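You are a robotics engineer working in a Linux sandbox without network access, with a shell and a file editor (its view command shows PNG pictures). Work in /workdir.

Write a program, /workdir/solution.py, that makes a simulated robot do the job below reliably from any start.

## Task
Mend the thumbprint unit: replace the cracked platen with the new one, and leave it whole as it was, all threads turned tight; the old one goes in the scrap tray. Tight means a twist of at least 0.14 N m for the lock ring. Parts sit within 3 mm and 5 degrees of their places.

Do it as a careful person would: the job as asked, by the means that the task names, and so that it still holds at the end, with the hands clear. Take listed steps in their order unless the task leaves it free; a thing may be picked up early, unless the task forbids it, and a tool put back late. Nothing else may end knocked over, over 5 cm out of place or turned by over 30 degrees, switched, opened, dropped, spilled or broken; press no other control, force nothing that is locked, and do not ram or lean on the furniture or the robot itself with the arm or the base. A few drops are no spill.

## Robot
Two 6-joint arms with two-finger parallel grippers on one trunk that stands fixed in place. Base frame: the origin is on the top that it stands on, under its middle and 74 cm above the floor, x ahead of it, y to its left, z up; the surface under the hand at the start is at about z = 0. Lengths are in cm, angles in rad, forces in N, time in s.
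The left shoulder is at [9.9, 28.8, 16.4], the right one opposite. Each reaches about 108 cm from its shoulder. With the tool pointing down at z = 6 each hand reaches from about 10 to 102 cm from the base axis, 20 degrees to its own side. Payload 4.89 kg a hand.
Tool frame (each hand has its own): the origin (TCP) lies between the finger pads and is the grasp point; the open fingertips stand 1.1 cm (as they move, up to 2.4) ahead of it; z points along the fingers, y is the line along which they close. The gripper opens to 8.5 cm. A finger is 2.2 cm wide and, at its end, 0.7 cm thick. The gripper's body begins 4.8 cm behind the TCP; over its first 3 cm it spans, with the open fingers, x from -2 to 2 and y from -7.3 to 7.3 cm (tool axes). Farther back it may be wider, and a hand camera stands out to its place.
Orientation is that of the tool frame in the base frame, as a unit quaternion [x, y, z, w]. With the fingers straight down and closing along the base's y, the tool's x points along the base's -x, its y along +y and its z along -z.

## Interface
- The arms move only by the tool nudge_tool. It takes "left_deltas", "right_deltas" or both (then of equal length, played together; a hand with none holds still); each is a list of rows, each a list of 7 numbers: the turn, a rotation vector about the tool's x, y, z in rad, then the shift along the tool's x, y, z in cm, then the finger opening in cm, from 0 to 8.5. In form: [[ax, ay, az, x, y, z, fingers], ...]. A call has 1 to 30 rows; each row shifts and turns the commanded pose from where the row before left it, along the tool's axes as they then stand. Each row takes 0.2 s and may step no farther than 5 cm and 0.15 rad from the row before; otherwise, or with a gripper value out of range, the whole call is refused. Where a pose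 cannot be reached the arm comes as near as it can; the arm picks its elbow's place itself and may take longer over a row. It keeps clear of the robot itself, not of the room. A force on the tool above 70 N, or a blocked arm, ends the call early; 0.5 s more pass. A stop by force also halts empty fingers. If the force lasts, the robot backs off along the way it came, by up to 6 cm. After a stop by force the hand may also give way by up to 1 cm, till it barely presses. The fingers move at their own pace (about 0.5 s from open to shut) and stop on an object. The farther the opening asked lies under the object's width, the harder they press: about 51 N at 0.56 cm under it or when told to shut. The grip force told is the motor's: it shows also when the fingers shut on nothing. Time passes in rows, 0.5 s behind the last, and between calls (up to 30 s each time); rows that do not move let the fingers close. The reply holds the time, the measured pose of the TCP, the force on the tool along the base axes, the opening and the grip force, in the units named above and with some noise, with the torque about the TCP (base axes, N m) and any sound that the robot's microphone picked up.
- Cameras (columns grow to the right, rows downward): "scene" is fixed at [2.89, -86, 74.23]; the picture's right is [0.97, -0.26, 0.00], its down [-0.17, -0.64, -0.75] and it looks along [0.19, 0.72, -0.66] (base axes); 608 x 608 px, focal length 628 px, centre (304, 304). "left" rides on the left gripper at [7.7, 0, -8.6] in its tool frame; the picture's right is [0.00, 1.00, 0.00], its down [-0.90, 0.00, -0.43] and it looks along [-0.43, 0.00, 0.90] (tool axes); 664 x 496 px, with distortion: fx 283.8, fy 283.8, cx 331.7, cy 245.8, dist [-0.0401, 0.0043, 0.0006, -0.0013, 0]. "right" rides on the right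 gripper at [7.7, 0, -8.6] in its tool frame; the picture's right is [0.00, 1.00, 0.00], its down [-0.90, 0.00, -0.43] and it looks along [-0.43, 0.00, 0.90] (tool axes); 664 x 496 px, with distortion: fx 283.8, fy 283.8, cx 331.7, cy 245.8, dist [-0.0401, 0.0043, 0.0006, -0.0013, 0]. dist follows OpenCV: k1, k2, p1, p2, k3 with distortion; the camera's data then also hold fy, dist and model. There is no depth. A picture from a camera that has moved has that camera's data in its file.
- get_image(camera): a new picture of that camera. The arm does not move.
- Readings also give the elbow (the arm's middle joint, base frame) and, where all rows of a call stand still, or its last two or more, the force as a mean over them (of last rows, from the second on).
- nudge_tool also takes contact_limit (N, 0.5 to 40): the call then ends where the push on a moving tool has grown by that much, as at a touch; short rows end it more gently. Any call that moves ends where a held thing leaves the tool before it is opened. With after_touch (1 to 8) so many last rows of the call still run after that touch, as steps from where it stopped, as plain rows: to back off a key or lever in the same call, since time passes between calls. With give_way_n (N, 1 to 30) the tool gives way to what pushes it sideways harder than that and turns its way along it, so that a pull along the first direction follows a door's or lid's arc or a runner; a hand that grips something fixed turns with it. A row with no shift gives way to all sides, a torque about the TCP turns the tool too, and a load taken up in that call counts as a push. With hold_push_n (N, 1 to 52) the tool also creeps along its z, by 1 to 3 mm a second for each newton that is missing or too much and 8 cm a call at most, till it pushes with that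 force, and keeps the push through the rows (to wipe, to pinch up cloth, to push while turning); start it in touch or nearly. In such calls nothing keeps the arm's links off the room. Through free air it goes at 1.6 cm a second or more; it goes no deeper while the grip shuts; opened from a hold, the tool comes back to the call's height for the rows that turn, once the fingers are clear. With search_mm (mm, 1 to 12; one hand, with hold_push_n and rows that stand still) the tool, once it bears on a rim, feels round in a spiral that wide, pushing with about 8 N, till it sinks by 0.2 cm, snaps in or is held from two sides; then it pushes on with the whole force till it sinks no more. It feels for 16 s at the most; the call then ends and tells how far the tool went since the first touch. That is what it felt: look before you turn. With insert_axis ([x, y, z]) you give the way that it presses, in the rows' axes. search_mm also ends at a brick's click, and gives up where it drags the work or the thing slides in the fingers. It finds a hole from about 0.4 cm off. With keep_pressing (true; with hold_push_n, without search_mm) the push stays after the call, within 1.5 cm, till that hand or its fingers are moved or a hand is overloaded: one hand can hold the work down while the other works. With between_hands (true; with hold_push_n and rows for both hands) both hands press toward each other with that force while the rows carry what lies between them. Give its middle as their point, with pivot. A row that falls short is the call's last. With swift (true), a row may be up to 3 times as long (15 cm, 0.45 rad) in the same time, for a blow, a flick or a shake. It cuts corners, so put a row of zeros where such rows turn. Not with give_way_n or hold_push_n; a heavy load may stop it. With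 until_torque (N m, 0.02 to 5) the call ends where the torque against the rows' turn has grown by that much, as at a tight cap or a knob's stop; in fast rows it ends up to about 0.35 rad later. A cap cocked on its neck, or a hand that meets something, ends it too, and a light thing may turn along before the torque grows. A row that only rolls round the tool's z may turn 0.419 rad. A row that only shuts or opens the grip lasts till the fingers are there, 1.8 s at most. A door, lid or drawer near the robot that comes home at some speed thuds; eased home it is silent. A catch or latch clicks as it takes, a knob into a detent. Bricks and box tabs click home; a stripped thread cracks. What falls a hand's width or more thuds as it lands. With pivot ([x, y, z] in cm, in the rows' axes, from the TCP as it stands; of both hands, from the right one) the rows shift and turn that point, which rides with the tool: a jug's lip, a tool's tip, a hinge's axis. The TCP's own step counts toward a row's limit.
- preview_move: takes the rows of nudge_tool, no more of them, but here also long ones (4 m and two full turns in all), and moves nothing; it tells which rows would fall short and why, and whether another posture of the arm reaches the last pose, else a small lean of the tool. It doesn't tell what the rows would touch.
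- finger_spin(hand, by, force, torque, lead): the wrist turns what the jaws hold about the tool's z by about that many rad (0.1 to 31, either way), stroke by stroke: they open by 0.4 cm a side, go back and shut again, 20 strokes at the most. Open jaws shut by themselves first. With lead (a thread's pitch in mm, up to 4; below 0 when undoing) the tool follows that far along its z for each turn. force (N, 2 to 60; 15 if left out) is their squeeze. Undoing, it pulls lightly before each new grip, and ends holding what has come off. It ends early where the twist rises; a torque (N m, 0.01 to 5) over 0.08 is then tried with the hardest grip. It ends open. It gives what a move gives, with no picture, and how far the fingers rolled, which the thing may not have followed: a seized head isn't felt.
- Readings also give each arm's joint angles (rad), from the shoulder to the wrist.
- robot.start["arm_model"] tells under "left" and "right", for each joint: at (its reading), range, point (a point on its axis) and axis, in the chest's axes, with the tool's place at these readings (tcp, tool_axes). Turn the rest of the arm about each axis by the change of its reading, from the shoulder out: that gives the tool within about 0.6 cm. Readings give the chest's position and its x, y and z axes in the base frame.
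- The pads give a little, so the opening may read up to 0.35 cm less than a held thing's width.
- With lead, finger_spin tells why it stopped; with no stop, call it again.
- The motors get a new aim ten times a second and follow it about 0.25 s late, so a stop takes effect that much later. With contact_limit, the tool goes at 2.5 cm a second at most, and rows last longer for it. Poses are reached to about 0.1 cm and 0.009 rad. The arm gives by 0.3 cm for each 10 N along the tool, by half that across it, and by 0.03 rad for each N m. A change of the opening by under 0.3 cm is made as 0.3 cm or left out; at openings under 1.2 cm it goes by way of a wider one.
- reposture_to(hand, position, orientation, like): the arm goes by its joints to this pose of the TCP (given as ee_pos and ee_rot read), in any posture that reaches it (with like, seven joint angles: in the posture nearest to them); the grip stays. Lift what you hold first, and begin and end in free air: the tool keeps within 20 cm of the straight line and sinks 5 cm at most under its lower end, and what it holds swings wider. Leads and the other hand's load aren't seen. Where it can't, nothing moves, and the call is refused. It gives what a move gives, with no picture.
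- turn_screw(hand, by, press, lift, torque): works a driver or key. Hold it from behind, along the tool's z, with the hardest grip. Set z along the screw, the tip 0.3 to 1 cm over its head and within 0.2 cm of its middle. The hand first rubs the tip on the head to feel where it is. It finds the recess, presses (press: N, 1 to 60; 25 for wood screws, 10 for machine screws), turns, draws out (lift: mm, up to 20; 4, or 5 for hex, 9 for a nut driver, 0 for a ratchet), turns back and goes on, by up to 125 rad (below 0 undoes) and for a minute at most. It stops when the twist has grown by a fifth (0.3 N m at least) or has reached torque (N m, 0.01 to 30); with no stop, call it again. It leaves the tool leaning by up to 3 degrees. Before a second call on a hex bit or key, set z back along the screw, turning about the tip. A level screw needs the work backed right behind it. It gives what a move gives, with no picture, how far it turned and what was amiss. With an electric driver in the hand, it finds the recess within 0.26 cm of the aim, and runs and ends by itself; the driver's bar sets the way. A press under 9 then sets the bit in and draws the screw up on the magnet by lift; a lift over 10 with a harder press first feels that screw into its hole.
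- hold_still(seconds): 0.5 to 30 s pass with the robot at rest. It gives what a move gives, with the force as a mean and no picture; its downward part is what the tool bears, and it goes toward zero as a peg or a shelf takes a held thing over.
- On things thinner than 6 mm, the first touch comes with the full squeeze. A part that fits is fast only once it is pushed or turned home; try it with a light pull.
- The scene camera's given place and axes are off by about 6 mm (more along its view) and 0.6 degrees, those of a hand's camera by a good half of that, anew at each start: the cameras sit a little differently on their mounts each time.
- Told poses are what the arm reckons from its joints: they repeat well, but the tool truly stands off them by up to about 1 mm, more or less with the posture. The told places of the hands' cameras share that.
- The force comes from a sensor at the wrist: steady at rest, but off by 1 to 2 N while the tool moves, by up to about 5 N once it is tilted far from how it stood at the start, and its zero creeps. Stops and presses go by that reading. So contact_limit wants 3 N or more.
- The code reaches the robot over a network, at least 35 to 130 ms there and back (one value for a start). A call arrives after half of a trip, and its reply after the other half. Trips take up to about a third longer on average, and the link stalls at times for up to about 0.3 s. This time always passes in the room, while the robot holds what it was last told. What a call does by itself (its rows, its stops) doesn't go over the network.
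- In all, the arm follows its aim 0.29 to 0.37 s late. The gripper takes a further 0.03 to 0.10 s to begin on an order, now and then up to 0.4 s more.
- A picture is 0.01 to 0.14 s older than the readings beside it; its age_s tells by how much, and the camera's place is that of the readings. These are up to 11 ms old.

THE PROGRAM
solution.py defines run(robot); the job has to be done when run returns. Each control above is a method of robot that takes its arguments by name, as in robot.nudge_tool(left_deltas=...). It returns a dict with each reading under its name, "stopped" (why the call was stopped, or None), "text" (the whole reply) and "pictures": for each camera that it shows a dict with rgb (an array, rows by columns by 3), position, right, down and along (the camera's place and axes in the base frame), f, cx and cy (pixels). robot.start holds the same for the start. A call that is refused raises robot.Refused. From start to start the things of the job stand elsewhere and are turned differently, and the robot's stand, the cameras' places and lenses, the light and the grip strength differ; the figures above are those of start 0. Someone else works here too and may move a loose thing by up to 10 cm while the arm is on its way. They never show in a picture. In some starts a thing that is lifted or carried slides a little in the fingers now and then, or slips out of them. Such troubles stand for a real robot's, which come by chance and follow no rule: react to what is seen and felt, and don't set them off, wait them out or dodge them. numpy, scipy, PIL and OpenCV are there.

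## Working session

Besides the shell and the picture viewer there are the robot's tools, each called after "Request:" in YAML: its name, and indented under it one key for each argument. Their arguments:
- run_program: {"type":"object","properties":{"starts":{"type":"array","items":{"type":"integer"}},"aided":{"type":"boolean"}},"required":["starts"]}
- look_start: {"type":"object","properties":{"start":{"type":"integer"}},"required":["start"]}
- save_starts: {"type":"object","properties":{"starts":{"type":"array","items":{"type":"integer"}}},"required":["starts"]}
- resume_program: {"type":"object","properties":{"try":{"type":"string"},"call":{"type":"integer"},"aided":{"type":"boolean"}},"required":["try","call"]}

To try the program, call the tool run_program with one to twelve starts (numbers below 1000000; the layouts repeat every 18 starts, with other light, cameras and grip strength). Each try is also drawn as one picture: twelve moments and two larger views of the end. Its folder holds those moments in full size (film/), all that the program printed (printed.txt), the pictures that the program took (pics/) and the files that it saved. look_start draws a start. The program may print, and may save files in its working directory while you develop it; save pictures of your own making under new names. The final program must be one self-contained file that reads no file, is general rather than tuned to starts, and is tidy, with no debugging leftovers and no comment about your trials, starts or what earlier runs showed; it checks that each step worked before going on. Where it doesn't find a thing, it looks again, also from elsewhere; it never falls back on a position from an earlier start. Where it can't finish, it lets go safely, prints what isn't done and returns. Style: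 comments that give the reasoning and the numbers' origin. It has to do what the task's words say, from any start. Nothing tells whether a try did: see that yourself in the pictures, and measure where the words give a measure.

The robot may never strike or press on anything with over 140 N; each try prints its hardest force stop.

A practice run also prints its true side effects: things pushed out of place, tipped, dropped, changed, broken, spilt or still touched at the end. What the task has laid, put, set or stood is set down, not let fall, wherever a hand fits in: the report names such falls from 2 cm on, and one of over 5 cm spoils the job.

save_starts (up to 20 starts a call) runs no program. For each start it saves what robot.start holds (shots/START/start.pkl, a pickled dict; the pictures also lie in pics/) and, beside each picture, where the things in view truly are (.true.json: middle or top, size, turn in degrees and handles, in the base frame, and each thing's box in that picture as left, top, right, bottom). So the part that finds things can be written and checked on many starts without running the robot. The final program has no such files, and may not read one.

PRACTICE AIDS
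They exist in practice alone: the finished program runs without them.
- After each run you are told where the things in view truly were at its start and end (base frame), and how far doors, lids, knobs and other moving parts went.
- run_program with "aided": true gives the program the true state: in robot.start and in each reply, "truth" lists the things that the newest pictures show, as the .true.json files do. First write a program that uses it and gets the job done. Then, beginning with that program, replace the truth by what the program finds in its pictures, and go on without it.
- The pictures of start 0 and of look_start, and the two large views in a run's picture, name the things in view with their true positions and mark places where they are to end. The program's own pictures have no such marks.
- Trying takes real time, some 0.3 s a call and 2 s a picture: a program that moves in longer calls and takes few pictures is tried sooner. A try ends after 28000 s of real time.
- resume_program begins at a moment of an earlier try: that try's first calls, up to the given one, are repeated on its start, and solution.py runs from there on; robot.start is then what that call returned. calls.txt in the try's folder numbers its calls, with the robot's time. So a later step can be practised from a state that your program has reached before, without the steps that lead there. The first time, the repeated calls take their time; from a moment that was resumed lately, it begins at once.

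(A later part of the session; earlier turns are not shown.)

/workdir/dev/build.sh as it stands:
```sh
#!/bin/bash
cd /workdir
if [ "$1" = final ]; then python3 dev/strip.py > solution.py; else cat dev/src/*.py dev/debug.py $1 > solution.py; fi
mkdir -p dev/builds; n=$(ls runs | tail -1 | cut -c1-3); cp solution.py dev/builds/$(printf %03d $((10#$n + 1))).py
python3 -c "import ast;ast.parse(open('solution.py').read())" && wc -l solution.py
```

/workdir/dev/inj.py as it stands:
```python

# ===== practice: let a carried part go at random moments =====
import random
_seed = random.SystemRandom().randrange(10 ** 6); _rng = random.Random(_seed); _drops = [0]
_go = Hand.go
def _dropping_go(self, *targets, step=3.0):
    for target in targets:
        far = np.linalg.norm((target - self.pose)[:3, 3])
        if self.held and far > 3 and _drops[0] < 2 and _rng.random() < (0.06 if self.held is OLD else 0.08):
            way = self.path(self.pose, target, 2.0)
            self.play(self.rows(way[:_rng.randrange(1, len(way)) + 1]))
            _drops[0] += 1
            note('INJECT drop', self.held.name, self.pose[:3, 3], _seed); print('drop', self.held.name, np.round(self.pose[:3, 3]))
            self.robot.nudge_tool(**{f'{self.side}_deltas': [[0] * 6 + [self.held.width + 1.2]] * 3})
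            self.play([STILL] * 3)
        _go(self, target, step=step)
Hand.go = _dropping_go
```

```bash
cd /workdir && cat dev/src/c_hand.py dev/src/d_bench.py
```

```text
# ---------------------------------------------------------------------------------------------------
# The hands

class Trouble(Exception):
    """A step has not worked."""


class OutOfReach(Trouble):
    def __init__(self, hand):
        super().__init__(f'the {hand.side} hand cannot get to where it is needed')
        self.hand = hand


DOWN = pose_of(turn=np.pi * Y)
STILL = np.zeros(6)
AROUND = np.arange(0, 2 * np.pi, np.pi / 8)
WRIST = 2.85          # the wrist rolls 3.05 rad either way from its middle
PITCH = -0.97, 0.62   # pitched farther, the hand's body or its camera would meet the table


def tool_at(place, heading, pitch=0.0):
    """Fingers down and the camera looking along the heading; a pitch tips the fingers that way too."""
    return pose_of(place, heading * Z) @ pose_of(turn=-pitch * Y) @ DOWN


def heading_of(tool):
    turn = Rotation.from_matrix((tool @ DOWN)[:3, :3]).as_quat()
    return 2 * np.arctan2(turn[2], turn[3])


def turned(pose, angle, about=None):
    """A pose turned about the vertical through its own place, or through another."""
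    place = pose[:3, 3] if about is None else about
    return pose_of(place, angle * Z) @ shifted(pose, -place)


def backed(tool, by):
    return tool @ pose_of(-by * Z)


def lifted(tool, height):
    """A pose raised to a height, unless it is higher already."""
    return shifted(tool, max(0, height - tool[2, 3]) * Z)


def rests(tilt):
    """The ways to set down a part that is held at a tilt: its quarter turns from upright, and the hand's pitch.

    Let go within 0.2 rad of a resting pose, it drops into that.
    """
    pitches = [(abs(turns), wrapped(turns * np.pi / 2 - tilt)) for turns in (0, 1, -1, 2)]
    return [(turns, np.clip(pitch, *PITCH)) for turns, pitch in pitches if abs(pitch - np.clip(pitch, *PITCH)) < 0.2]


def grips(thing, pose):
    """The tool's poses for taking a part, each with a cost.

    A part is fitted from a grip along its axis. Any other grip costs a stop on the table, and another
    for each quarter turn that the hand's pitch cannot take out before that stop.
    """
    level = 0 if thing.period else np.arctan2(pose[2, 1], pose[2, 0])  # the spin at which the fingers close level
    floor = moved(pose, thing.points)[:, 2].min()
    for spin in level + np.arange(0, 6.28, thing.period or np.pi / 8):
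        frame = pose @ pose_of(thing.grip * Z, spin * Z)
        tilt = np.arctan2(frame[2, 0], frame[2, 2])
        for pitch in (tilt, 0, -0.25, 0.25, -0.5, *PITCH):
            if abs(frame[2, 1]) < 0.3 and PITCH[0] <= pitch <= PITCH[1]:
                held = wrapped(tilt - pitch)
                stops = 0 if thing is OLD or abs(held) < 0.1 else 1 + rests(held)[0][0]
                tool = backed(frame @ tool_at(0 * Z, 0, -held), 1.8)
                corner = moved(tool, [[-1.1, 0, 2.4], [1.1, 0, 2.4]])[:, 2].min()
                yield 6 * stops + 2 * abs(pitch) + 10 * abs(frame[2, 1]), shifted(tool, max(0, floor + 0.12 - corner) * Z)


class Hand:
    def __init__(self, robot, side, readings):
        self.robot, self.side, self.readings = robot, side, readings
        self.base = np.array(robot.start['arm_model'][side]['point'][0]) * [1, 1, 0]
        self.outward = np.sign(self.base[1])
        self.hub = tool_at((28, 12 * self.outward, 20), -0.6 * self.outward)  # in the open, amid its reach
        self.mount = np.zeros(6)
        self.calibrated = False
        self.zero = np.zeros(6)
        self.opening = 8.5
        self.held = None     # the thing in the fingers,
        self.grasp = None    # and its pose in the tool frame
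        self.dropped = None  # a thing that has slipped out, and its pose then

    def reads(self, name):
        return np.array(self.readings[f'{self.side}_{name}'], float)

    @property
    def pose(self):
        return pose_of(self.reads('ee_pos'), Rotation.from_quat(self.reads('ee_rot')).as_rotvec())

    @property
    def load(self):
        return self.pose @ self.grasp

    @property
    def lowest(self):
        """The height of the held part's lowest point, or of the fingertips."""
        return moved(self.load, self.held.points)[:, 2].min() if self.held else self.pose[2, 3] - 2.5

    @property
    def tilt(self):
        """The angle between the held part's axis and the fingers."""
        return np.arctan2(self.grasp[0, 2], -self.grasp[2, 2])

    @property
    def wrench(self):
        """Force and torque since the last tare; the third is how hard the hand bears down."""
        return np.r_[self.reads('force'), self.reads('moment')] - self.zero

    def tare(self):
        """Take the readings for no load; the sensor's zero creeps, and shifts with the tool's lean."""
        self.zero = np.r_[self.reads('force'), self.reads('moment')]

    # ----- The arm's shape. Its links' lengths are those of robot.start['arm_model'].

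    def middle(self, place):
        """The heading that leaves the wrist mid-range: the arm's plane passes 13.3 cm beside the tool."""
        away = (place - self.base)[:2]
        return np.arctan2(away[1], away[0]) + self.outward * np.arcsin(13.3 / max(13.3, np.linalg.norm(away)))

    def heading(self, tool):
        """A pose's heading, counted so that the wrist gets there without passing its stop."""
        middle = self.middle(tool[:3, 3])
        return middle + wrapped(heading_of(tool) - middle)

    def cramp(self, tool):
        """A cost for the wrist, 24 cm behind the TCP, being about as near to the arm's base as it can come."""
        return 2 * max(0, 26.5 - apart(backed(tool, 24)[:3, 3], self.base))

    def balls(self, tool, opening):
        """The arm's end as balls (x, y, z, radius): fingers, knuckles, body, flange, camera and wrist joints."""
        finger = opening / 2 + 0.4, tip_ahead(opening) - 1
        centres = moved(tool, [[0, -finger[0], finger[1]], [0, *finger], [0, -5, -5], [0, 5, -5],
                               [0, 0, -10], [0, 0, -17], [7.7, 0, -10], [0, 0, -24.2]])
        plane = self.middle(centres[-1])
        across = np.array([-np.sin(plane), np.cos(plane), 0])
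        link = np.cross(tool[:3, 2], across)
        joint = centres[-1] - 10 * link / max(np.linalg.norm(link), 0.1)
        return np.c_[np.r_[centres, [joint, joint + 12.7 * self.outward * across]], [1.1, 1.1, 2.3, 2.3, 4.5, 4.5, 3.5, 5.5, 5.5, 6]]

    def holding(self, place, heading, pitch):
        """The pose that has the held part's middle over a place, and its lowest point at that height."""
        tool = tool_at(0 * Z, heading, pitch)
        load = tool @ self.grasp
        return shifted(tool, place - np.r_[moved(load, self.held.middle)[:2], moved(load, self.held.points)[:, 2].min()])

    # ----- Moving

    def path(self, start, end, step=3.0):
        first, last = self.heading(start), self.heading(end)
        tilts = [Rotation.from_matrix((turned(tool, -heading) @ DOWN)[:3, :3]).as_rotvec()
                 for tool, heading in ((start, first), (end, last))]
        way = end[:3, 3] - start[:3, 3]
        count = int(max(np.linalg.norm(way) / step, (abs(last - first) + np.linalg.norm(tilts[1] - tilts[0])) / 0.14)) + 1
        return [pose_of(start[:3, 3] + s * way, (first + s * (last - first)) * Z)
                @ pose_of(turn=tilts[0] + s * (tilts[1] - tilts[0])) @ DOWN for s in np.linspace(0, 1, count + 1)]

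    def rows(self, poses):
        steps = [np.linalg.inv(before) @ after for before, after in zip(poses, poses[1:])]
        return [[*Rotation.from_matrix(step[:3, :3]).as_rotvec(), *step[:3, 3]] for step in steps]

    def rows_by(self, way, step):
        return self.rows(self.path(self.pose, shifted(self.pose, way), step))

    def deltas(self, rows):
        return {f'{self.side}_deltas': [[*map(float, row), float(self.opening)] for row in rows]}

    def play(self, rows, **options):
        """Run rows of six numbers; returns why they were stopped, if they were."""
        for k in range(0, len(rows), 30):
            reply = self.robot.nudge_tool(**self.deltas(rows[k:k + 30]), **options)
            self.readings.update(reply)
            if self.held and not self.holds(self.held):
                self.dropped, self.held = (self.held, self.load), None
                raise Trouble(f'the {self.dropped[0].name} slipped out of the fingers')
            if reply['stopped']:
                return reply['stopped']
        return None

    def holds(self, thing):
        # The fingers are told to shut. A part that has slid may be left held by a narrower place.
        return self.reads('finger_gap') > 0.6 * thing.width

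    def fingers(self, opening):
        self.opening = opening
        self.play([STILL])

    def go(self, *targets, step=3.0):
        """Move through free air, and make sure of having arrived."""
        for target in targets:
            for _ in range(3):  # a long way, or one begun under load, ends a few millimetres off
                if self.off(target) < 0.2:
                    break
                stopped = self.play(self.rows(self.path(self.pose, target, min(step, 2.0) if self.held else step)) + [STILL])
                # Fingers that only pressed on a part are said to lose it as they leave.
                if stopped and 'held thing' not in stopped:
                    raise Trouble(f'the {self.side} hand was stopped on its way')
            if self.off(target) > 0.5:
                raise Trouble(f'the {self.side} hand could not get to {np.round(target[:3, 3])}')

    def off(self, target):
        """How far the hand is from a pose, taken at the TCP and at two points 3 cm from it."""
        points = [0 * Z, 3 * Z, 3 * X]
        return np.linalg.norm(moved(self.pose, points) - moved(target, points), axis=1).max()

    def settle(self, target):
        """Take up the joints' play of about a millimetre, by adding what is missing till it is gone."""
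        for _ in range(4):
            if self.off(target) < 0.04:
                break
            self.play(self.rows(self.path(self.pose, target, 1.0)) + [STILL])

    def feel(self, way, limit, step=0.2):
        """Shift the hand by a vector; returns whether it met a force of limit first."""
        return bool(self.play(self.rows_by(way, step), contact_limit=limit))

    def press(self, force, goal):
        """Bear straight down toward a place till the push reaches a force."""
        for _ in range(60):
            if self.wrench[2] >= force or self.pose[2, 3] <= goal[2]:
                break
            # The joints' play shifts as they move and take load, so each step steers back to the line,
            # but leaves the hand the 0.15 cm that it gives sideways for each 10 N.
            step = 0.7 * (goal - self.pose[:3, 3] + 0.015 * self.wrench[:3])
            step[2] = -0.1 if force < 10 else -0.17  # each mm past the touch adds 3 N
            self.play(self.rows_by(step, 1.0) + [STILL])
        note('pressed', self.pose[:3, 3] - goal, self.wrench)

    def ease(self):
        """Take a push or pull off again; the arm gives 0.3 cm for each 10 N, and a little more for its play."""
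        if abs(self.wrench[2]) > 2:
            self.play(self.rows_by(0.035 * self.wrench[2] * Z, 0.4) + [STILL])

    def roll(self, angle, step, lead=0.0, **options):
        """Turn about the fingers' axis, clockwise from above, going down by lead for each rad."""
        count = int(abs(angle) / step) + 1
        return self.play([np.r_[Z, lead * Z] * angle / count] * count + [STILL], **options)

    def reaches(self, *targets):
        """Whether the arm can go on through these poses; it knows its own body, but not the room."""
        poses = [self.pose]
        for target in targets:
            way = self.path(poses[-1], target)
            poses += [way[k] for k in np.unique(np.linspace(0, len(way) - 1, 30 // len(targets) + 1).astype(int))[1:]]
        return not any('fall short' in key for key in self.robot.preview_move(**self.deltas(self.rows(poses))))

    def look(self):
        picture = self.robot.get_image(camera=self.side)['pictures'][self.side]
        return View(picture, self.reads('ee_pos'), float(self.reads('finger_gap')), self.mount)


# ---------------------------------------------------------------------------------------------------
# Knowing the table, and moving over it

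HIGH = 34.0   # the TCP's height for looking round: the leaflet, the tallest thing here, stands 27 cm
CLEAR = 10.2  # things are carried with their foot at this height, 1.3 cm over the whole unit
SIDES = (-2.3, -0.8, 0.8, 2.3)  # four headings, off the wrist's middle, that see a thing from all round
SEEN = 0.8    # a part's least merit: an overturned platen shows little colour, and earns hardly more
# The trunk between the arms, as columns (x, y, top).
TRUNK = np.array([[x, y, 10.0] for x in range(-10, 7, 2) for y in (-3, 3)] + [[x, 0, 60.0] for x in (-6, -3, 0)])


class Bench:
    def __init__(self, robot):
        readings = dict(robot.start)
        self.hands = [Hand(robot, side, readings) for side in ('right', 'left')]
        self.hand, self.helper = self.hands
        self.table = Table()
        self.fixed = TRUNK                # columns that the hands keep away from
        self.stack = [PAIR, RING, GUIDE]  # what sits in the unit, from the bottom up
        self.at = {}                      # the last known poses of the other things that no hand holds,
        self.unsure = set()               # and which of them may no longer lie like that
        self.failed = []                  # the tool's poses in which taking a part has failed

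    def where(self, thing):
        return shifted(self.at[UNIT], thing.seat * Z) if thing in self.stack else self.at[thing]

    # ----- Moving

    def obstacles(self, but=None):
        return np.concatenate([self.fixed] + [moved(pose, thing.tops) for thing, pose in self.at.items() if thing is not but])

    def crowding(self, hand, tool, opening, columns):
        """A cost for coming within 3 cm of the obstacles or, but for the fingers, the table; a touch costs 9."""
        balls = hand.balls(tool, opening)
        gaps = balls[:, None, :3] - columns
        gaps[..., 2] = np.maximum(gaps[..., 2], 0)
        room = np.linalg.norm(gaps, axis=2).min(axis=1)
        room[2:] = np.minimum(room[2:], balls[2:, 2])
        return np.sum(np.maximum(3 + balls[:, 3] - room, 0) ** 3) / 3

    def choose(self, hand, options, opening, but=None):
        """Of these (cost, pose) the cheapest in reach, counting in the want of room and the wrist's turn."""
        columns, now, ranked = self.obstacles(but), hand.heading(hand.pose), []
        for cost, tool in options:
            crowding, heading = self.crowding(hand, tool, opening, columns), hand.heading(tool)
            if crowding < 25 and abs(heading - hand.middle(tool[:3, 3])) < WRIST:
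                ranked.append((cost + crowding + hand.cramp(tool) + 0.2 * abs(heading - now), tool))
        for _, tool in sorted(ranked, key=lambda option: option[0])[:40]:
            if hand.reaches(lifted(hand.pose, 16), hand.hub, lifted(tool, 16), shifted(tool, -0.5 * Z)):
                note('chose', len(ranked), _, tool[:3, 3], hand.heading(tool), lean_of(tool @ DOWN))
                return tool
        raise OutOfReach(hand)

    def travel(self, hand, target):
        """Go up, across and down to a pose, by a way that has room for the camera to swing round."""
        start = hand.pose
        headings = np.array([hand.heading(start), hand.heading(target)])
        if apart(start[:3, 3], target[:3, 3]) < 1.5 and np.ptp(headings) < 0.2 and start[:3, 2] @ target[:3, 2] > 0.98:
            return hand.go(target)
        ways, columns = [], self.obstacles()
        for cost, height in ((0, CLEAR + start[2, 3] - hand.lowest), (3, HIGH)):
            first, last = lifted(start, height), lifted(target, height)
            ways += [(cost, [first, last]), (cost + 2, [first, lifted(hand.hub, height), last])]
            for share in (0, 0.5, 1):
                place = first[:3, 3] + share * (last - first)[:3, 3]
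                if np.abs(headings - hand.middle(place)).max() < WRIST:
                    ways.append((cost + 0.5, [first, *(shifted(end, place - end[:3, 3]) for end in (first, last)), last]))
        ways.sort(key=lambda way: way[0] + max(self.crowding(hand, tool, hand.reads('finger_gap'), columns)
                                               for leg in zip(way[1], way[1][1:]) for tool in hand.path(*leg)))
        return hand.go(*next((way for _, way in ways if hand.reaches(*way, target)), ways[0][1]), target)

    def stand_by(self, hand):
        self.travel(hand, tool_at((34, 46 * hand.outward, HIGH + 2), 0))

    def look_at(self, hand, place, turn, height, back=0.0):
        """A view of a place, at a heading this far off the wrist's middle; from farther off if need be."""
        heading = hand.middle(place) + turn
        over = place * [1, 1, 0] + (-back * np.cos(heading), -back * np.sin(heading), height)
        options = [(0.6 * np.linalg.norm(aside) + 0.4 * up, tool_at(over + aside + up * Z, heading))
                   for aside in grid(8, 8) for up in (0, 8, 16) if height + up <= HIGH + 4]
        self.travel(hand, self.choose(hand, options, hand.opening))
        hand.play([STILL])
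        return hand.look()

    # ----- Finding things

    def survey(self):
        """Find the unit, the tray and the new platen, map the table, and settle which hand works."""
        for hand in self.hands:
            hand.go(lifted(hand.pose, HIGH + 2))
        # The hand that is farther out on its own side moves last, and so is not in the other's way.
        order = sorted(self.hands, key=lambda hand: hand.outward * hand.pose[1, 3])
        seen = {UNIT: [], TRAY: [], NEW: []}
        for count, (x, y, turn) in enumerate([(32, 16, 0), (20, 16, 0), (16, 12, 1.2), (26, 30, 0), (18, 14, -1.2), (42, 18, 0)]):
            for hand in order:
                hand.go(tool_at((x, hand.outward * y, HIGH), -hand.outward * turn))
            for hand in order:
                view = hand.look()
                self.table.add(view)
                for thing in seen:
                    seen[thing] += sightings(view, self.looks(thing), view.hidden())
            found = {thing: pose for thing in seen for pose in agreed(seen[thing])}
            if count and len(found) == len(seen):
                break
        else:
            raise Trouble('not found: ' + ', '.join(thing.name for thing in seen if thing not in found))
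        self.at = found
        self.map_fixed()
        self.hand, self.helper = self.hands if found[UNIT][1, 3] + found[NEW][1, 3] < 10 else self.hands[::-1]
        self.stand_by(self.helper)

    def looks(self, thing):
        return WHOLE if thing is UNIT and GUIDE in self.stack else thing

    def map_fixed(self):
        """Take whatever else covers the table to be shaped like the leaflet, which leans back from the robot.

        That rises by 2 cm for each cm behind its front edge, up to 27 cm.
        """
        known = [(pose[:3, 3], thing.radius + 2) for thing, pose in self.at.items()]
        strange = self.table.strange(known + [(hand.base, 13) for hand in self.hands] + [(-2 * X, 10)])
        cells = self.table.CELLS[::2, ::2][strange[::2, ::2]]
        offsets = cells[:, None] - cells
        behind = np.where((np.abs(offsets[..., 1]) < 7) & (offsets[..., 0] < 20), offsets[..., 0], 0).max(axis=1, initial=0)
        self.fixed = np.r_[TRUNK, cells + np.minimum(4 + 2 * behind, 27)[:, None] * Z]

    def find(self, hand, thing):
        """Look at the unit or the tray from above, and follow it if it has been moved."""
        for turn in (0, 0, 1.5, -1.5, 0.8, -0.8):
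            pose = self.at[thing]
            view = self.look_at(hand, pose[:3, 3], turn, 22)
            mask = view.hidden(moved(hand.load, hand.held.points)) if hand.held else view.hidden()
            for _, seen in sightings(view, self.looks(thing), mask):
                note('find', thing.name, seen[:2, 3], np.degrees(yaw_of(seen)), _)
                if apart(seen[:3, 3], pose[:3, 3]) < 15:
                    self.at[thing] = alike(thing, seen, pose)
                    self.unsure.discard(thing)
                    if apart(seen[:3, 3], pose[:3, 3]) < 2:
                        return
                    break
        raise Trouble(f'the {thing.name} is not to be seen')

    def calibrate(self):
        """Fit the camera's mount and the unit's pose together, to views from four sides and two heights."""
        hand, mount = self.hand, np.zeros(6)
        self.find(hand, UNIT)
        pose = self.at[UNIT]
        views = [self.look_at(hand, pose[:3, 3], turn, height) for height, sides in ((13, SIDES), (19, SIDES[::-1])) for turn in sides]
        masks = [view.hidden() if GUIDE in self.stack else view.hidden(moved(pose, STACK)) for view in views]
        pose, share = fit(views, masks, self.looks(UNIT).shapes, pose, mount=mount, reaches=(20, 14, 9, 5, 3, 2, 1.5))
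        note('calibrated', mount, share)
        if share < 0.75:
            raise Trouble('the views of the unit do not agree')
        self.at[UNIT], hand.mount, hand.calibrated = pose, mount, True
        if not self.helper.calibrated:
            for view in views:
                self.table.add(view)
            self.map_fixed()

    def locate(self, thing):
        """Search for a part that has been dropped or moved, and measure how it lies."""
        hand, last, unit = self.hand, self.at[thing][:3, 3], self.at[UNIT][:3, 3]
        hand.opening = 8.5
        self.at[thing] = shifted(self.at[thing], -20 * Z)  # out of the obstacles' way till it is found
        views, tried, columns = [], [], self.obstacles(but=TRAY)
        stations = np.array([[x, y, 0] for x, y in ((22, 0), (14, -18), (14, 18), (36, -18), (36, 18))], float)
        for station in (last, *sorted(stations, key=partial(apart, last))):
            views += [self.look_at(hand, station, turn, HIGH - 4 if views else 20) for turn in SIDES]
            # The robot and the leaflet have patches of the parts' colours; only the unit can hold one up high.
            places = [place for place in islice(crossings(views, [view.hidden() for view in views], thing), 20)
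                      if min(apart(arm.base, place) for arm in self.hands) > 8.5 and (place[2] < 5 or apart(place, unit) < 10)]
            # A patch that lies within some other thing is most likely a part of that.
            places = sorted(places, key=lambda place: np.any((apart(columns, place) < 1.5) & (columns[:, 2] > place[2])))[:3]
            if apart(unit, last) < 5:  # fallen back into the unit, it may not stand out by its colour
                places.insert(1, unit + thing.seat * Z + thing.middle)
            for place in places:
                if all(np.linalg.norm(place - other) > 2 for other in tried):
                    tried.append(place)
                    if self.measure(thing, place):
                        return
        raise Trouble(f'the {thing.name} is nowhere to be seen')

    def measure(self, thing, place):
        """Look closely at a place from all round; returns whether the part is there."""
        views = [self.look_at(self.hand, place, turn, max(13, place[2] + 9), 4) for turn in SIDES]
        masks = [view.hidden() for view in views]
        place = next((other for other in crossings(views, masks, thing) if np.linalg.norm(other - place) < 3), place)
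        pose, worth = tumbled(views, masks, thing, place)
        note('measured', thing.name, place, pose[:3, 3], np.degrees(lean_of(pose)), worth)
        if worth > SEEN:
            self.at[thing] = alike(thing, pose, self.at[thing])
            self.unsure.discard(thing)
        return worth > SEEN

    # ----- Measuring again, right before a touch

    def see(self, thing, view, *hiding):
        """Measure a thing where it should be; whatever stands loose may have been shifted."""
        views, masks, pose = [view], [view.hidden(*hiding)], self.at[thing]
        fits = [fit(views, masks, thing.shapes, pose)]
        if fits[0][1] < 0.8:
            turns = np.arange(-0.3, 0.31, 0.04) if thing.period or lean_of(pose) > 0.1 else [0]
            guess = coarse(views, masks, thing.shapes, [turned(pose, turn) for turn in turns], grid(1.8, 0.12))[0]
            fits.append(fit(views, masks, thing.shapes, guess))
        worth, pose = max(((merit(views, masks, thing, *one), one[0]) for one in fits), key=lambda one: one[0])
        note('see', thing.name, pose[:2, 3], np.degrees(yaw_of(pose)), worth, [round(float(one[1]), 2) for one in fits])
        if worth < (1.2 if thing is UNIT else SEEN):
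            self.unsure.add(thing)
            raise Trouble(f'the {thing.name} is not where it was')
        self.at[thing] = pose
        return pose

    def see_unit(self, view, *hiding):
        return self.see(UNIT, view, moved(self.at[UNIT], STACK), *hiding)

    def see_held(self, hand, view, carried=True):
        """Measure how the held part sits in the fingers; returns its pose."""
        pose = in_fingers(view, hand.held, view.tool @ hand.grasp, carried)
        note('held', hand.held.name, (np.linalg.inv(view.tool) @ pose - hand.grasp)[:3, 3], np.degrees(hand.tilt))
        hand.grasp = np.linalg.inv(view.tool) @ pose
        return pose
```

```bash
cd /workdir && cat dev/src/e_handling.py
```

```text
# ---------------------------------------------------------------------------------------------------
# Taking parts and setting them down

LEAD = 0.15 / (2 * np.pi)  # the ring's travel for each rad; its thread has a pitch of 1.5 mm


class Handling(Bench):
    def close_on(self, thing, pose):
        hand = self.hand
        hand.tare()
        hand.fingers(0)
        note('closed', thing.name, hand.reads('finger_gap'), hand.wrench[:3])
        if thing in self.stack:
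            self.stack.remove(thing)
        if not -0.4 < hand.reads('finger_gap') - thing.width < 0.2:  # the pads give by up to 0.35 cm
            hand.fingers(thing.opening)
            self.at[thing] = pose
            self.unsure.add(thing)
            self.failed.append(hand.pose)
            raise Trouble(f'the fingers missed the {thing.name}')
        self.at.pop(thing, None)
        self.unsure.discard(thing)
        # The pads centre it and square it up, leaving only its tilt about the line between them.
        hand.held, hand.grasp = thing, np.linalg.inv(hand.pose) @ pose
        squared = pose_of(moved(hand.grasp, thing.grip * Z) * [1, 0, 1], (np.pi - hand.tilt) * Y) @ pose_of(-thing.grip * Z)
        hand.grasp = alike(thing, squared, hand.grasp)
        self.see_held(hand, hand.look(), carried=False)

    def let_go(self, hand, sure=False):
        thing, self.at[hand.held], hand.held = hand.held, hand.load, None
        if not sure:
            self.unsure.add(thing)
        hand.fingers(thing.opening)

    def stands(self, thing):
        """Whether a part is known to stand upright on the table."""
        return thing in self.at and thing not in self.unsure and self.at[thing][2, 3] < 0.3 and lean_of(self.at[thing]) < 0.1

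    def fetch(self, thing):
        """Take a part, from the unit or wherever it lies, and lift it clear."""
        hand = self.hand
        if hand.held is thing:
            return
        if hand.held:
            self.park(hand)
        if thing in self.unsure:
            self.locate(thing)
        pose = self.where(thing)
        if lean_of(pose) > 0.3:  # it may have rolled up against another part, which is easier to take
            for other in filter(self.stands, (GUIDE, RING, SEAL, NEW)):
                if apart(self.at[other][:3, 3], moved(pose, thing.middle)) < other.radius + thing.radius + 1:
                    self.fetch(other)
                    self.park(hand)
        self.close_on(thing, self.straddle(thing, pose))
        if thing is RING:
            self.unscrew()
        self.lift_off()

    def straddle(self, thing, pose):
        """Bring the open fingers down round a part; returns its pose as last seen."""
        hand = self.hand
        options = [(cost + 8 * sum(np.abs(tool - other).max() < 0.6 for other in self.failed), tool) for cost, tool in grips(thing, pose)]
        grip = np.linalg.inv(pose) @ self.choose(hand, options, thing.opening, thing)
        hand.opening = thing.opening
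        top = moved(pose, thing.points)[:, 2].max()
        for _ in range(3):  # with the fingertips 1.5 cm over it
            self.travel(hand, lifted(pose @ grip, top + 4))
            before, view = pose, hand.look()
            pose = shifted(self.see_unit(view), thing.seat * Z) if thing in self.stack else self.see(thing, view)
            if apart(before[:3, 3], pose[:3, 3]) < 0.4:
                break
        tool = pose @ grip
        hand.go(lifted(tool, top + 3))
        if hand.feel((tool - hand.pose)[:3, 3], 5, 0.3):
            self.failed.append(tool)
            if hand.pose[2, 3] > tool[2, 3] + 0.8:
                if thing not in self.stack:
                    self.unsure.add(thing)
                raise Trouble(f'the fingers met something on their way to the {thing.name}')
            tool = lifted(tool, hand.pose[2, 3] + 0.25)  # a shallower grip, with room for the tips to swing
        hand.settle(tool)
        return pose

    def get(self, thing):
        """Take a part along its axis; one that had to be taken otherwise is stood up and taken anew."""
        for _ in range(5):
            self.fetch(thing)
            if abs(self.hand.tilt) < 0.15:
                return
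            self.table.shun(self.hand.load[:3, 3])
            self.park(self.hand)
        raise Trouble(f'the {thing.name} could not be stood up')

    def lift_off(self):
        """Draw the held part straight up.

        A push fit may hold more than the 19 N that the unit weighs. So the pull is kept to the 12 N that
        4.5 mm of the arm's give make, and the part is rocked about its foot: harder with each fresh grip.
        """
        hand, thing, level = self.hand, self.hand.held, self.hand.pose
        for rock in (0.015, 0.025, 0.04, 0.06):
            if not hand.held:
                self.close_on(thing, self.at[thing])
            hand.play(hand.rows_by(0.45 * Z, 0.16) + [STILL])
            for axis in (X, Y):
                note('pull', rock, hand.wrench[:3])
                if hand.wrench[2] < -5:
                    rows = [np.r_[sense * rock * axis, 0, 0, 0] for sense in (1, 0, -1, -1, 0, 1)]
                    hand.play(rows + hand.rows_by(0.08 * Z, 0.1) + [STILL], pivot=list(hand.grasp[:3, 3]))
            if hand.wrench[2] >= -5:
                return hand.go(shifted(hand.pose, max(0, CLEAR - hand.lowest) * Z), step=0.6)
            hand.go(level)
            self.let_go(hand)
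        raise Trouble(f'the {thing.name} does not come off')

    def free_spots(self, hand):
        """Spots of bare table with room for the open hand, each with a cost; near the unit is cheap."""
        cells = self.table.CELLS
        room = cv2.distanceTransform(self.table.bare.astype(np.uint8), cv2.DIST_L2, 5)
        for thing, pose in self.at.items():
            room = np.minimum(room, apart(cells, pose[:3, 3]) - thing.radius)
        for column in self.fixed:
            room = np.minimum(room, apart(cells, column) - 3)
        # The helper's side is left to the helper.
        cost = 8 - np.minimum(room, 8) + 0.2 * apart(cells, self.at[UNIT][:3, 3]) + 0.1 * np.maximum(0, -hand.outward * cells[..., 1])
        cost[(room < 4.5) | (abs(apart(cells, hand.base) - 48) > 20)] = np.inf
        while cost.min() < np.inf:
            spot = cells[np.unravel_index(cost.argmin(), cost.shape)]
            yield cost.min(), spot
            cost[apart(cells, spot) < 6] = np.inf

    def placings(self, hand, spots):
        """The tool's poses for setting the held part on these (cost, spot), each with a cost.

        A part that is to be taken again needs room for that: straight from above, or from its top's side if it lies.
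        """
        columns, now = self.obstacles(), heading_of(hand.pose)
        for (cost, spot), (turns, pitch), turn in product(spots, rests(hand.tilt), AROUND):
            if hand.held is not OLD:
                top = (tool_at(spot, now + turn, pitch) @ hand.grasp)[:3, 2]
                again = (tool_at(spot + 3 * Z, np.arctan2(-top[1], -top[0]), PITCH[1]) if turns == 1
                         else tool_at(spot + 3 * Z, now + turn))
                cost += self.crowding(hand, again, hand.held.opening, columns) + hand.cramp(again)
            for lean in (0, 0.18, -0.18):
                if PITCH[0] <= pitch + lean <= PITCH[1]:
                    yield cost + 8 * turns + 15 * abs(lean), hand.holding(spot, now + turn, pitch + lean)

    def set_down(self, hand, spots, within=None):
        """Set the held part down on the best of these (cost, spot), upright if the hand can pitch so."""
        thing = hand.held
        for _ in range(3):
            tilt, tool = hand.tilt, self.choose(hand, self.placings(hand, spots), thing.opening, within)
            self.travel(hand, shifted(tool, 4.5 * Z))
            if hand.calibrated:
                self.see_held(hand, hand.look())
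            if abs(hand.tilt - tilt) < 0.1:
                break
        floor = spots[0][1][2]
        if not hand.feel((floor - 1.5 - hand.lowest) * Z, 4, 0.2) or hand.lowest > floor + 1.3:
            self.table.shun(hand.load[:3, 3])
            raise Trouble(f'the {thing.name} did not come down on a free spot')
        note('set', thing.name, hand.load[:3, 3], hand.lowest)
        upright = lean_of(hand.load) < 0.25
        self.let_go(hand, sure=upright)
        if upright:
            self.at[thing] = pose_of(self.at[thing][:3, 3] * [1, 1, 0] + floor * Z, yaw_of(self.at[thing]) * Z)
        hand.go(shifted(hand.pose, 6 * Z), step=1.5)

    def park(self, hand):
        self.set_down(hand, list(islice(self.free_spots(hand), 8)))

    # ----- The thread

    def swing(self, sense):
        """The farthest heading, one way round, to which the hand can roll where it is."""
        hand, place = self.hand, self.hand.pose[:3, 3]
        headings = np.linspace(hand.middle(place) + sense * 2.5, hand.heading(hand.pose), 8)
        return next((heading for heading in headings if hand.reaches(tool_at(place, heading))), headings[-1])

    def regrip(self, heading):
        """Let go of the ring, roll to a heading, and take it again.

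        The joints' play drags the unit a little with each stroke, so the hand centres on it anew.
        """
        hand = self.hand
        hand.ease()
        foot, above = hand.load[:3, 3], (RING.grip + 1.8) * Z
        foot[2] = np.clip(foot[2], RING.seat, RING.seat + 0.45)  # the thread has three turns
        self.let_go(hand)
        hand.go(tool_at(foot + above, heading_of(hand.pose)))
        hand.roll(hand.heading(hand.pose) - heading, 0.4)
        pose = shifted(self.see_unit(hand.look()), foot[2] * Z)
        hand.settle(tool_at(pose[:3, 3] + above, heading))
        self.close_on(RING, pose)

    def bear_down(self, force):
        self.hand.press(force, self.hand.pose[:3, 3] - 0.5 * Z)

    def unscrew(self):
        """Undo the held ring till a light pull lifts it.

        The unit stands loose, and turns along at 0.4 N m. So the hand bears down while the ring may be
        tight, and after that draws it up with some 4 N, lest it catch on the end of the thread.
        """
        hand = self.hand
        tight = hand.load[2, 3] < RING.seat + 0.2
        for _ in range(12):
            level = hand.pose
            if not hand.feel(0.5 * Z, 5, 0.1):
                return
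            hand.settle(level)
            self.regrip(self.swing(-1))
            if tight:
                self.bear_down(10)
                hand.roll(-0.6, 0.05, LEAD)
                note('loosened', hand.wrench)
                if hand.wrench[5] < -0.3:
                    break
                hand.ease()
            hand.play(hand.rows_by(0.2 * Z, 0.2) + [STILL])
            note('drawn', hand.wrench)
            tight = False
            hand.roll(hand.heading(hand.pose) - self.swing(1), 0.2, LEAD, until_torque=0.2)
            note('rolled', hand.wrench, hand.load[2, 3])
            hand.ease()
        raise Trouble('the lock ring does not come off')

    def screw(self):
        """Run the held ring down its thread, and tighten it to 0.24 N m: as it was, and well over the 0.14 asked.

        The twist rises evenly over the last 0.5 rad, and meets a hard stop from 0.22 N m on. A stop by
        torque would take hold too late, so the twist is read at rest, and each step goes 60 % of the rest.
        """
        hand = self.hand
        for _ in range(12):
            self.regrip(self.swing(1))
            self.bear_down(3)
            step, room = 0.05, hand.heading(hand.pose) - self.swing(-1)
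            while step < room:
                hand.roll(step, 0.11, LEAD)
                twist = hand.wrench[5]
                if twist > 0.04: note('twist', step, twist, hand.wrench[:3], hand.load[2, 3])
                if twist > 0.24:
                    return
                if twist > 0.12:
                    self.bear_down(8)
                step, room = np.clip(1.3 * (0.22 - twist), 0.02, min(1.6 * step, 0.3)), room - step
        raise Trouble('the lock ring does not get tight')
```

```bash
cd /workdir && cat dev/src/f_job.py; cat dev/sum.sh; cat dev/cov.py
```

```text
# ---------------------------------------------------------------------------------------------------
# The job

# mouth: the height at which the part's foot meets the stack.  past: that at which it is past all rims.
# push: the force to bring it there (the seal rubs with 14 N).  tips: the opening at which the fingertips stand on its top.
Fit = namedtuple('Fit', 'mouth past push tips')
FITS = {NEW: Fit(6.3, 5.9, 4, 0.6), SEAL: Fit(8.7, 8.1, 24, 2.6), RING: Fit(8.7, 6.2, 4, 3.0), GUIDE: Fit(8.7, 5.8, 5, 3.6)}


class Job(Handling):
    def __init__(self, robot):
        super().__init__(robot)
        self.troubles = Trouble, robot.Refused

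    # ----- Taking the unit apart

    def set_aside(self, thing):
        """Stand a part on the table; left lying, it would roll away."""
        for _ in range(3):
            if not self.stands(thing):
                self.fetch(thing)
                self.park(self.hand)

    def part_them(self):
        """Lift out the seal, and pull the cracked platen out of it with the other hand.

        The hands meet at a right angle, each pitched 45 degrees toward the other: the helper takes the
        platen's foot from the side, and the working hand draws the seal off along its fingers.
        """
        if OLD in (*self.at, self.helper.held):
            return
        self.get(PAIR)
        hand, helper = self.hand, self.helper
        across = -hand.outward * np.pi / 2
        places = np.array([[x, -y * hand.outward, 17.0] for x in (28, 34) for y in (3, 8)])
        self.travel(hand, self.choose(hand, [(0.2 * apart(place, places[0]), tool_at(place, across, np.pi / 4))
                                             for place in places], PAIR.width))
        view = hand.look()
        pair = self.see_held(hand, view)
        # The 2.2 cm wide fingers pass 4 mm beyond the seal, their pads' ends 1.1 cm past the platen's axis.
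        side = backed(tool_at(moved(pair, 0.3 * Z), -across, np.pi / 4), 1.3)
        helper.opening = 5
        self.travel(helper, backed(side, 9))
        try:
            helper.go(backed(side, 3.5))
            if helper.feel((side - helper.pose)[:3, 3], 6, 0.4):
                raise Trouble('the hands met')
            helper.settle(side)
            helper.fingers(0)
            glass = view.cover(np.zeros(view.rgb.shape[:2], np.uint8), moved(pair, drum(1.8, OLD.height)), 0) > 0
            note('helper', helper.reads('finger_gap'), OLD.colour(*view.tints)[glass].mean())
            if abs(helper.reads('finger_gap') - OLD.width) < 0.3:
                self.pull_apart(pair)
            elif helper.holds(OLD) or OLD.colour(*view.tints)[glass].mean() > 0.2:
                raise Trouble('the helper missed the cracked platen')
            else:  # nothing to feel and nothing to see: it has not come along
                self.at[OLD] = shifted(self.at[UNIT], OLD.seat * Z)
                self.unsure.add(OLD)
            hand.held, hand.grasp = SEAL, hand.grasp @ pose_of((SEAL.seat - PAIR.seat) * Z)
        finally:
            if not helper.held:
                helper.fingers(5)
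            helper.go(backed(side, 9), tool_at(backed(side, 9)[:3, 3] + 12 * helper.outward * Y, -across))

    def pull_apart(self, pair):
        hand, helper = self.hand, self.helper
        helper.grasp = np.linalg.inv(helper.pose) @ pair
        try:
            hand.go(shifted(hand.pose, 3.5 * pair[:3, 2]), step=0.12)
        except Trouble:
            if hand.dropped and helper.holds(OLD):  # the seal has stayed on the glass
                hand.dropped, helper.held = None, PAIR
            raise
        if not helper.holds(OLD):
            raise Trouble('the helper lost the cracked platen')
        helper.held = OLD

    def scrap(self):
        """Lay the cracked platen in the tray; the working hand does it if the helper has not got it."""
        hand = self.hand
        if hand.held is SEAL:
            self.park(hand)
        if self.helper.held is OLD:
            self.stand_by(hand)
            hand = self.helper
        elif OLD in self.at:
            if OLD in self.unsure:
                self.locate(OLD)
            if self.scrapped(hand):
                return
            self.fetch(OLD)
        self.find(hand, TRAY)
        # The floor measures 12 by 9 cm and lies 0.4 cm up; the open fingers need 3.2 cm to the walls.
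        spots = [(np.hypot(x, 2 * y), moved(self.at[TRAY], (x, y, 0.4))) for x in (0, -2, 2) for y in (0, -0.7, 0.7)]
        self.set_down(hand, spots, TRAY)
        if not self.scrapped(hand):
            raise Trouble('the cracked platen lies beside the tray')
        self.stand_by(self.helper)

    def scrapped(self, hand):
        self.find(hand, TRAY)
        return np.all(np.abs(moved(np.linalg.inv(self.at[TRAY]) @ self.at[OLD], OLD.middle)) < (6, 4.5, 2.8))

    # ----- Putting it together

    def put_in(self, thing):
        hand = self.hand
        self.get(thing)
        self.bring(FITS[thing].mouth + 0.4)
        self.lower()
        if thing is RING:
            self.screw()
        hand.ease()
        self.let_go(hand)
        self.press_home(thing)
        del self.at[thing]
        self.unsure.discard(thing)
        self.stack.append(thing)

    def bring(self, height):
        """Hold the part upright on the unit's axis with its foot at this height, measuring both in one picture."""
        hand, thing, unit = self.hand, self.hand.held, self.at[UNIT]
        # The guide fits any of four ways round, but goes back as it was if the wrist allows.
        heading = heading_of(hand.pose) + yaw_of(unit) - yaw_of(hand.load)
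        options = [(10 * bool(thing.period and turn), hand.holding(unit[:3, 3] + thing.seat * Z, heading + turn, -hand.tilt))
                   for turn in AROUND[::4 if thing.period else 1]]
        self.travel(hand, shifted(self.choose(hand, options, thing.opening), (CLEAR - thing.seat) * Z))
        for _ in range(5):
            view = hand.look()
            held = self.see_held(hand, view)
            goal = alike(thing, shifted(self.see_unit(view, moved(held, thing.points)), height * Z), held)
            note('line', (goal - held)[:3, 3])
            if abs(hand.tilt) > 0.3:
                raise Trouble(f'the {thing.name} has turned in the fingers')
            hand.settle(goal @ np.linalg.inv(hand.grasp))
            if np.linalg.norm((goal - held)[:3, 3]) < 0.12:
                return

    def lower(self):
        """Lower the held part onto the stack, trying round about at each rim that it meets."""
        hand, thing = self.hand, self.hand.held
        goal = hand.pose[:3, 3] + (thing.seat - 0.15 - hand.load[2, 3]) * Z
        hand.tare()
        raster = [0 * Z, *drum(0.14, 0)[::12], *drum(0.28, 0)[4::8]]  # the clearances are about 0.07 cm
        shifts, level = list(raster), None
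        while shifts:
            aim = goal + shifts.pop(0)
            hand.ease()
            hand.settle(shifted(hand.pose, (aim - hand.pose[:3, 3]) * [1, 1, 0] + 0.1 * Z))
            hand.press(FITS[thing].push, aim)
            note('lowered', thing.name, aim - goal, hand.load[:3, 3])
            if hand.load[2, 3] < FITS[thing].past:
                return
            if level is None or hand.load[2, 3] < level - 0.6:
                shifts, level = raster[level is None:], hand.load[2, 3]
        # It cannot sit in the fingers as it seems to; it is put down, to be measured afresh.
        hand.ease()
        self.lift_off()
        self.park(hand)
        self.unsure.add(thing)
        raise Trouble(f'the {thing.name} does not go in')

    def press_home(self, thing):
        """Feel a part's top with the fingertips, whose height tells whether it is in its place; press a push fit home."""
        hand = self.hand
        hand.go(lifted(hand.pose, 13), step=1.5)
        unit, heading = self.see_unit(hand.look()), heading_of(hand.pose)
        hand.opening = FITS[thing].tips
        home = unit[:3, 3] + (thing.seat + thing.height + tip_ahead(hand.opening)) * Z
        hand.settle(tool_at(home * [1, 1, 0] + 12.2 * Z, heading))
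        hand.tare()
        hand.press(3, home - 0.4 * Z)
        proud = hand.pose[2, 3] - home[2]
        note('felt', thing.name, proud)
        if thing is GUIDE and -0.2 < proud < 0.9 or thing is SEAL and 0.15 < proud < 0.9:
            hand.press(48, home - 0.6 * Z)  # push fits take up to 45 N
            proud = max(hand.pose[2, 3] - home[2], 0)  # such a load folds the fingers in by 2 or 3 mm
            note('home', thing.name, hand.pose[2, 3] - home[2])
        hand.ease()
        hand.fingers(thing.opening)  # folded in, they would take the glass along
        hand.go(lifted(hand.pose, 14), step=1.5)
        if abs(proud) > 0.2:
            raise Trouble(f'the {thing.name} sits {10 * proud:+.0f} mm off its place')

    # ----- When a step goes wrong

    def get_clear(self):
        """Raise both hands, leaving a part that is stuck in the unit there, and take note of what has fallen."""
        for hand in (self.hand, self.helper):
            with suppress(*self.troubles):
                if hand.pose[2, 3] < 13:
                    hand.ease()
                    if hand.held and hand.feel(0.8 * Z, 6, 0.1):
                        hand.ease()
                        self.let_go(hand)
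                hand.go(lifted(hand.pose, 16), step=1.0)
            if hand.dropped:
                (thing, self.at[thing]), hand.dropped = hand.dropped, None
                self.unsure.add(thing)

    def recover(self, trouble):
        """Make ready for another try: with the helper out of the way, and the unit found again."""
        if UNIT not in self.at:
            return
        stranded = isinstance(trouble, OutOfReach)
        if stranded and trouble.hand is self.hand:
            self.hand, self.helper = self.helper, self.hand
        if self.helper.held and (stranded or self.helper.held is not OLD):
            self.stand_by(self.hand)
            self.park(self.helper)
        self.stand_by(self.helper)
        if self.hand.calibrated:
            self.find(self.hand, UNIT)
        else:
            self.calibrate()

    def attempt(self, step):
        """Try a step till it works, eight times at most; returns whether it did."""
        trouble = None
        for _ in range(8):
            try:
                if trouble:
                    self.recover(trouble)
                step()
                return True
            except self.troubles as error:
                trouble = error
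                print('Trouble:', trouble)
                note('TROUBLE', trouble)
                self.get_clear()
        return False

    def leave(self):
        """Put down whatever is still held, and take both hands away."""
        for hand in sorted(self.hands, key=lambda hand: bool(hand.held)):
            with suppress(*self.troubles):
                if hand.held:
                    self.park(hand)
            with suppress(*self.troubles):
                self.stand_by(hand)


def run(robot):
    job = Job(robot)
    steps = {'find the things': job.survey,
             'measure the unit': job.calibrate,
             'take off the finger guide': partial(job.set_aside, GUIDE),
             'undo the lock ring': partial(job.set_aside, RING),
             'take the cracked platen out': job.part_them,
             'lay the cracked platen in the tray': job.scrap,
             'set the seal aside': partial(job.set_aside, SEAL),
             **{f'put in the {thing.name}': partial(job.put_in, thing) for thing in FITS}}
    undone = list(steps)
    for name, step in steps.items():
        note('STEP', name)
        if job.attempt(step):
            undone.remove(name)
        elif step != job.scrap:  # the unit can be made whole without that one
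            break
    job.leave()
    print('Not done: ' + '; '.join(undone) if undone else 'The unit is mended.')
#!/bin/bash
for r in /workdir/runs/$1_start*; do echo "$(basename $r): $(grep 'lowered' $r/log.txt | awk '{printf "%s", $4=="new"?"P":$4=="seal"?"S":$4=="lock"?"R":"G"}') | $(grep 'felt' $r/log.txt | awk '{printf "%s ", $NF}')| $(grep ' home ' $r/log.txt | awk '{printf "%s ", $NF}')| $(grep twist $r/log.txt | tail -1 | awk '{print $5}') | pulls $(grep -c ' pull ' $r/log.txt) | $(grep SOUND $r/log.txt | awk '{printf "%s ", $5}')"; done
"""Lines of the current sources that no run has executed (matched by text within their function)."""
import ast, glob, os, sys
def keyed(src):
    out = {}
    lines = src.splitlines()
    for f in ast.walk(ast.parse(src)):
        if isinstance(f, ast.FunctionDef):
            for n in ast.walk(f):
                if isinstance(n, ast.stmt) and n is not f and not (isinstance(n, ast.Expr) and isinstance(n.value, ast.Constant)):
                    out[n.lineno] = (f.name, lines[n.lineno - 1].strip(), lines[n.lineno - 2].strip())
    return out
hit = set()
for c in glob.glob('/workdir/runs/*/cov.txt'):
    b = f"/workdir/dev/builds/{os.path.basename(os.path.dirname(c))[:3]}.py"
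    if os.path.exists(b):
        k = keyed(open(b).read())
        hit |= {k[n] for n in map(int, open(c).read().split()) if n in k}
now = keyed(''.join(open(f).read() for f in sorted(glob.glob('/workdir/dev/src/*.py'))))
for n, k in sorted(now.items()):
    if k not in hit and not k[1].startswith('note('): print(n, k[0], '|', k[1][:130])
```

```bash
cd /workdir && dev/build.sh dev/inj.py && ls runs | tail -3
```

```text
1562 solution.py
033_start120
033_start122
033_start123
```

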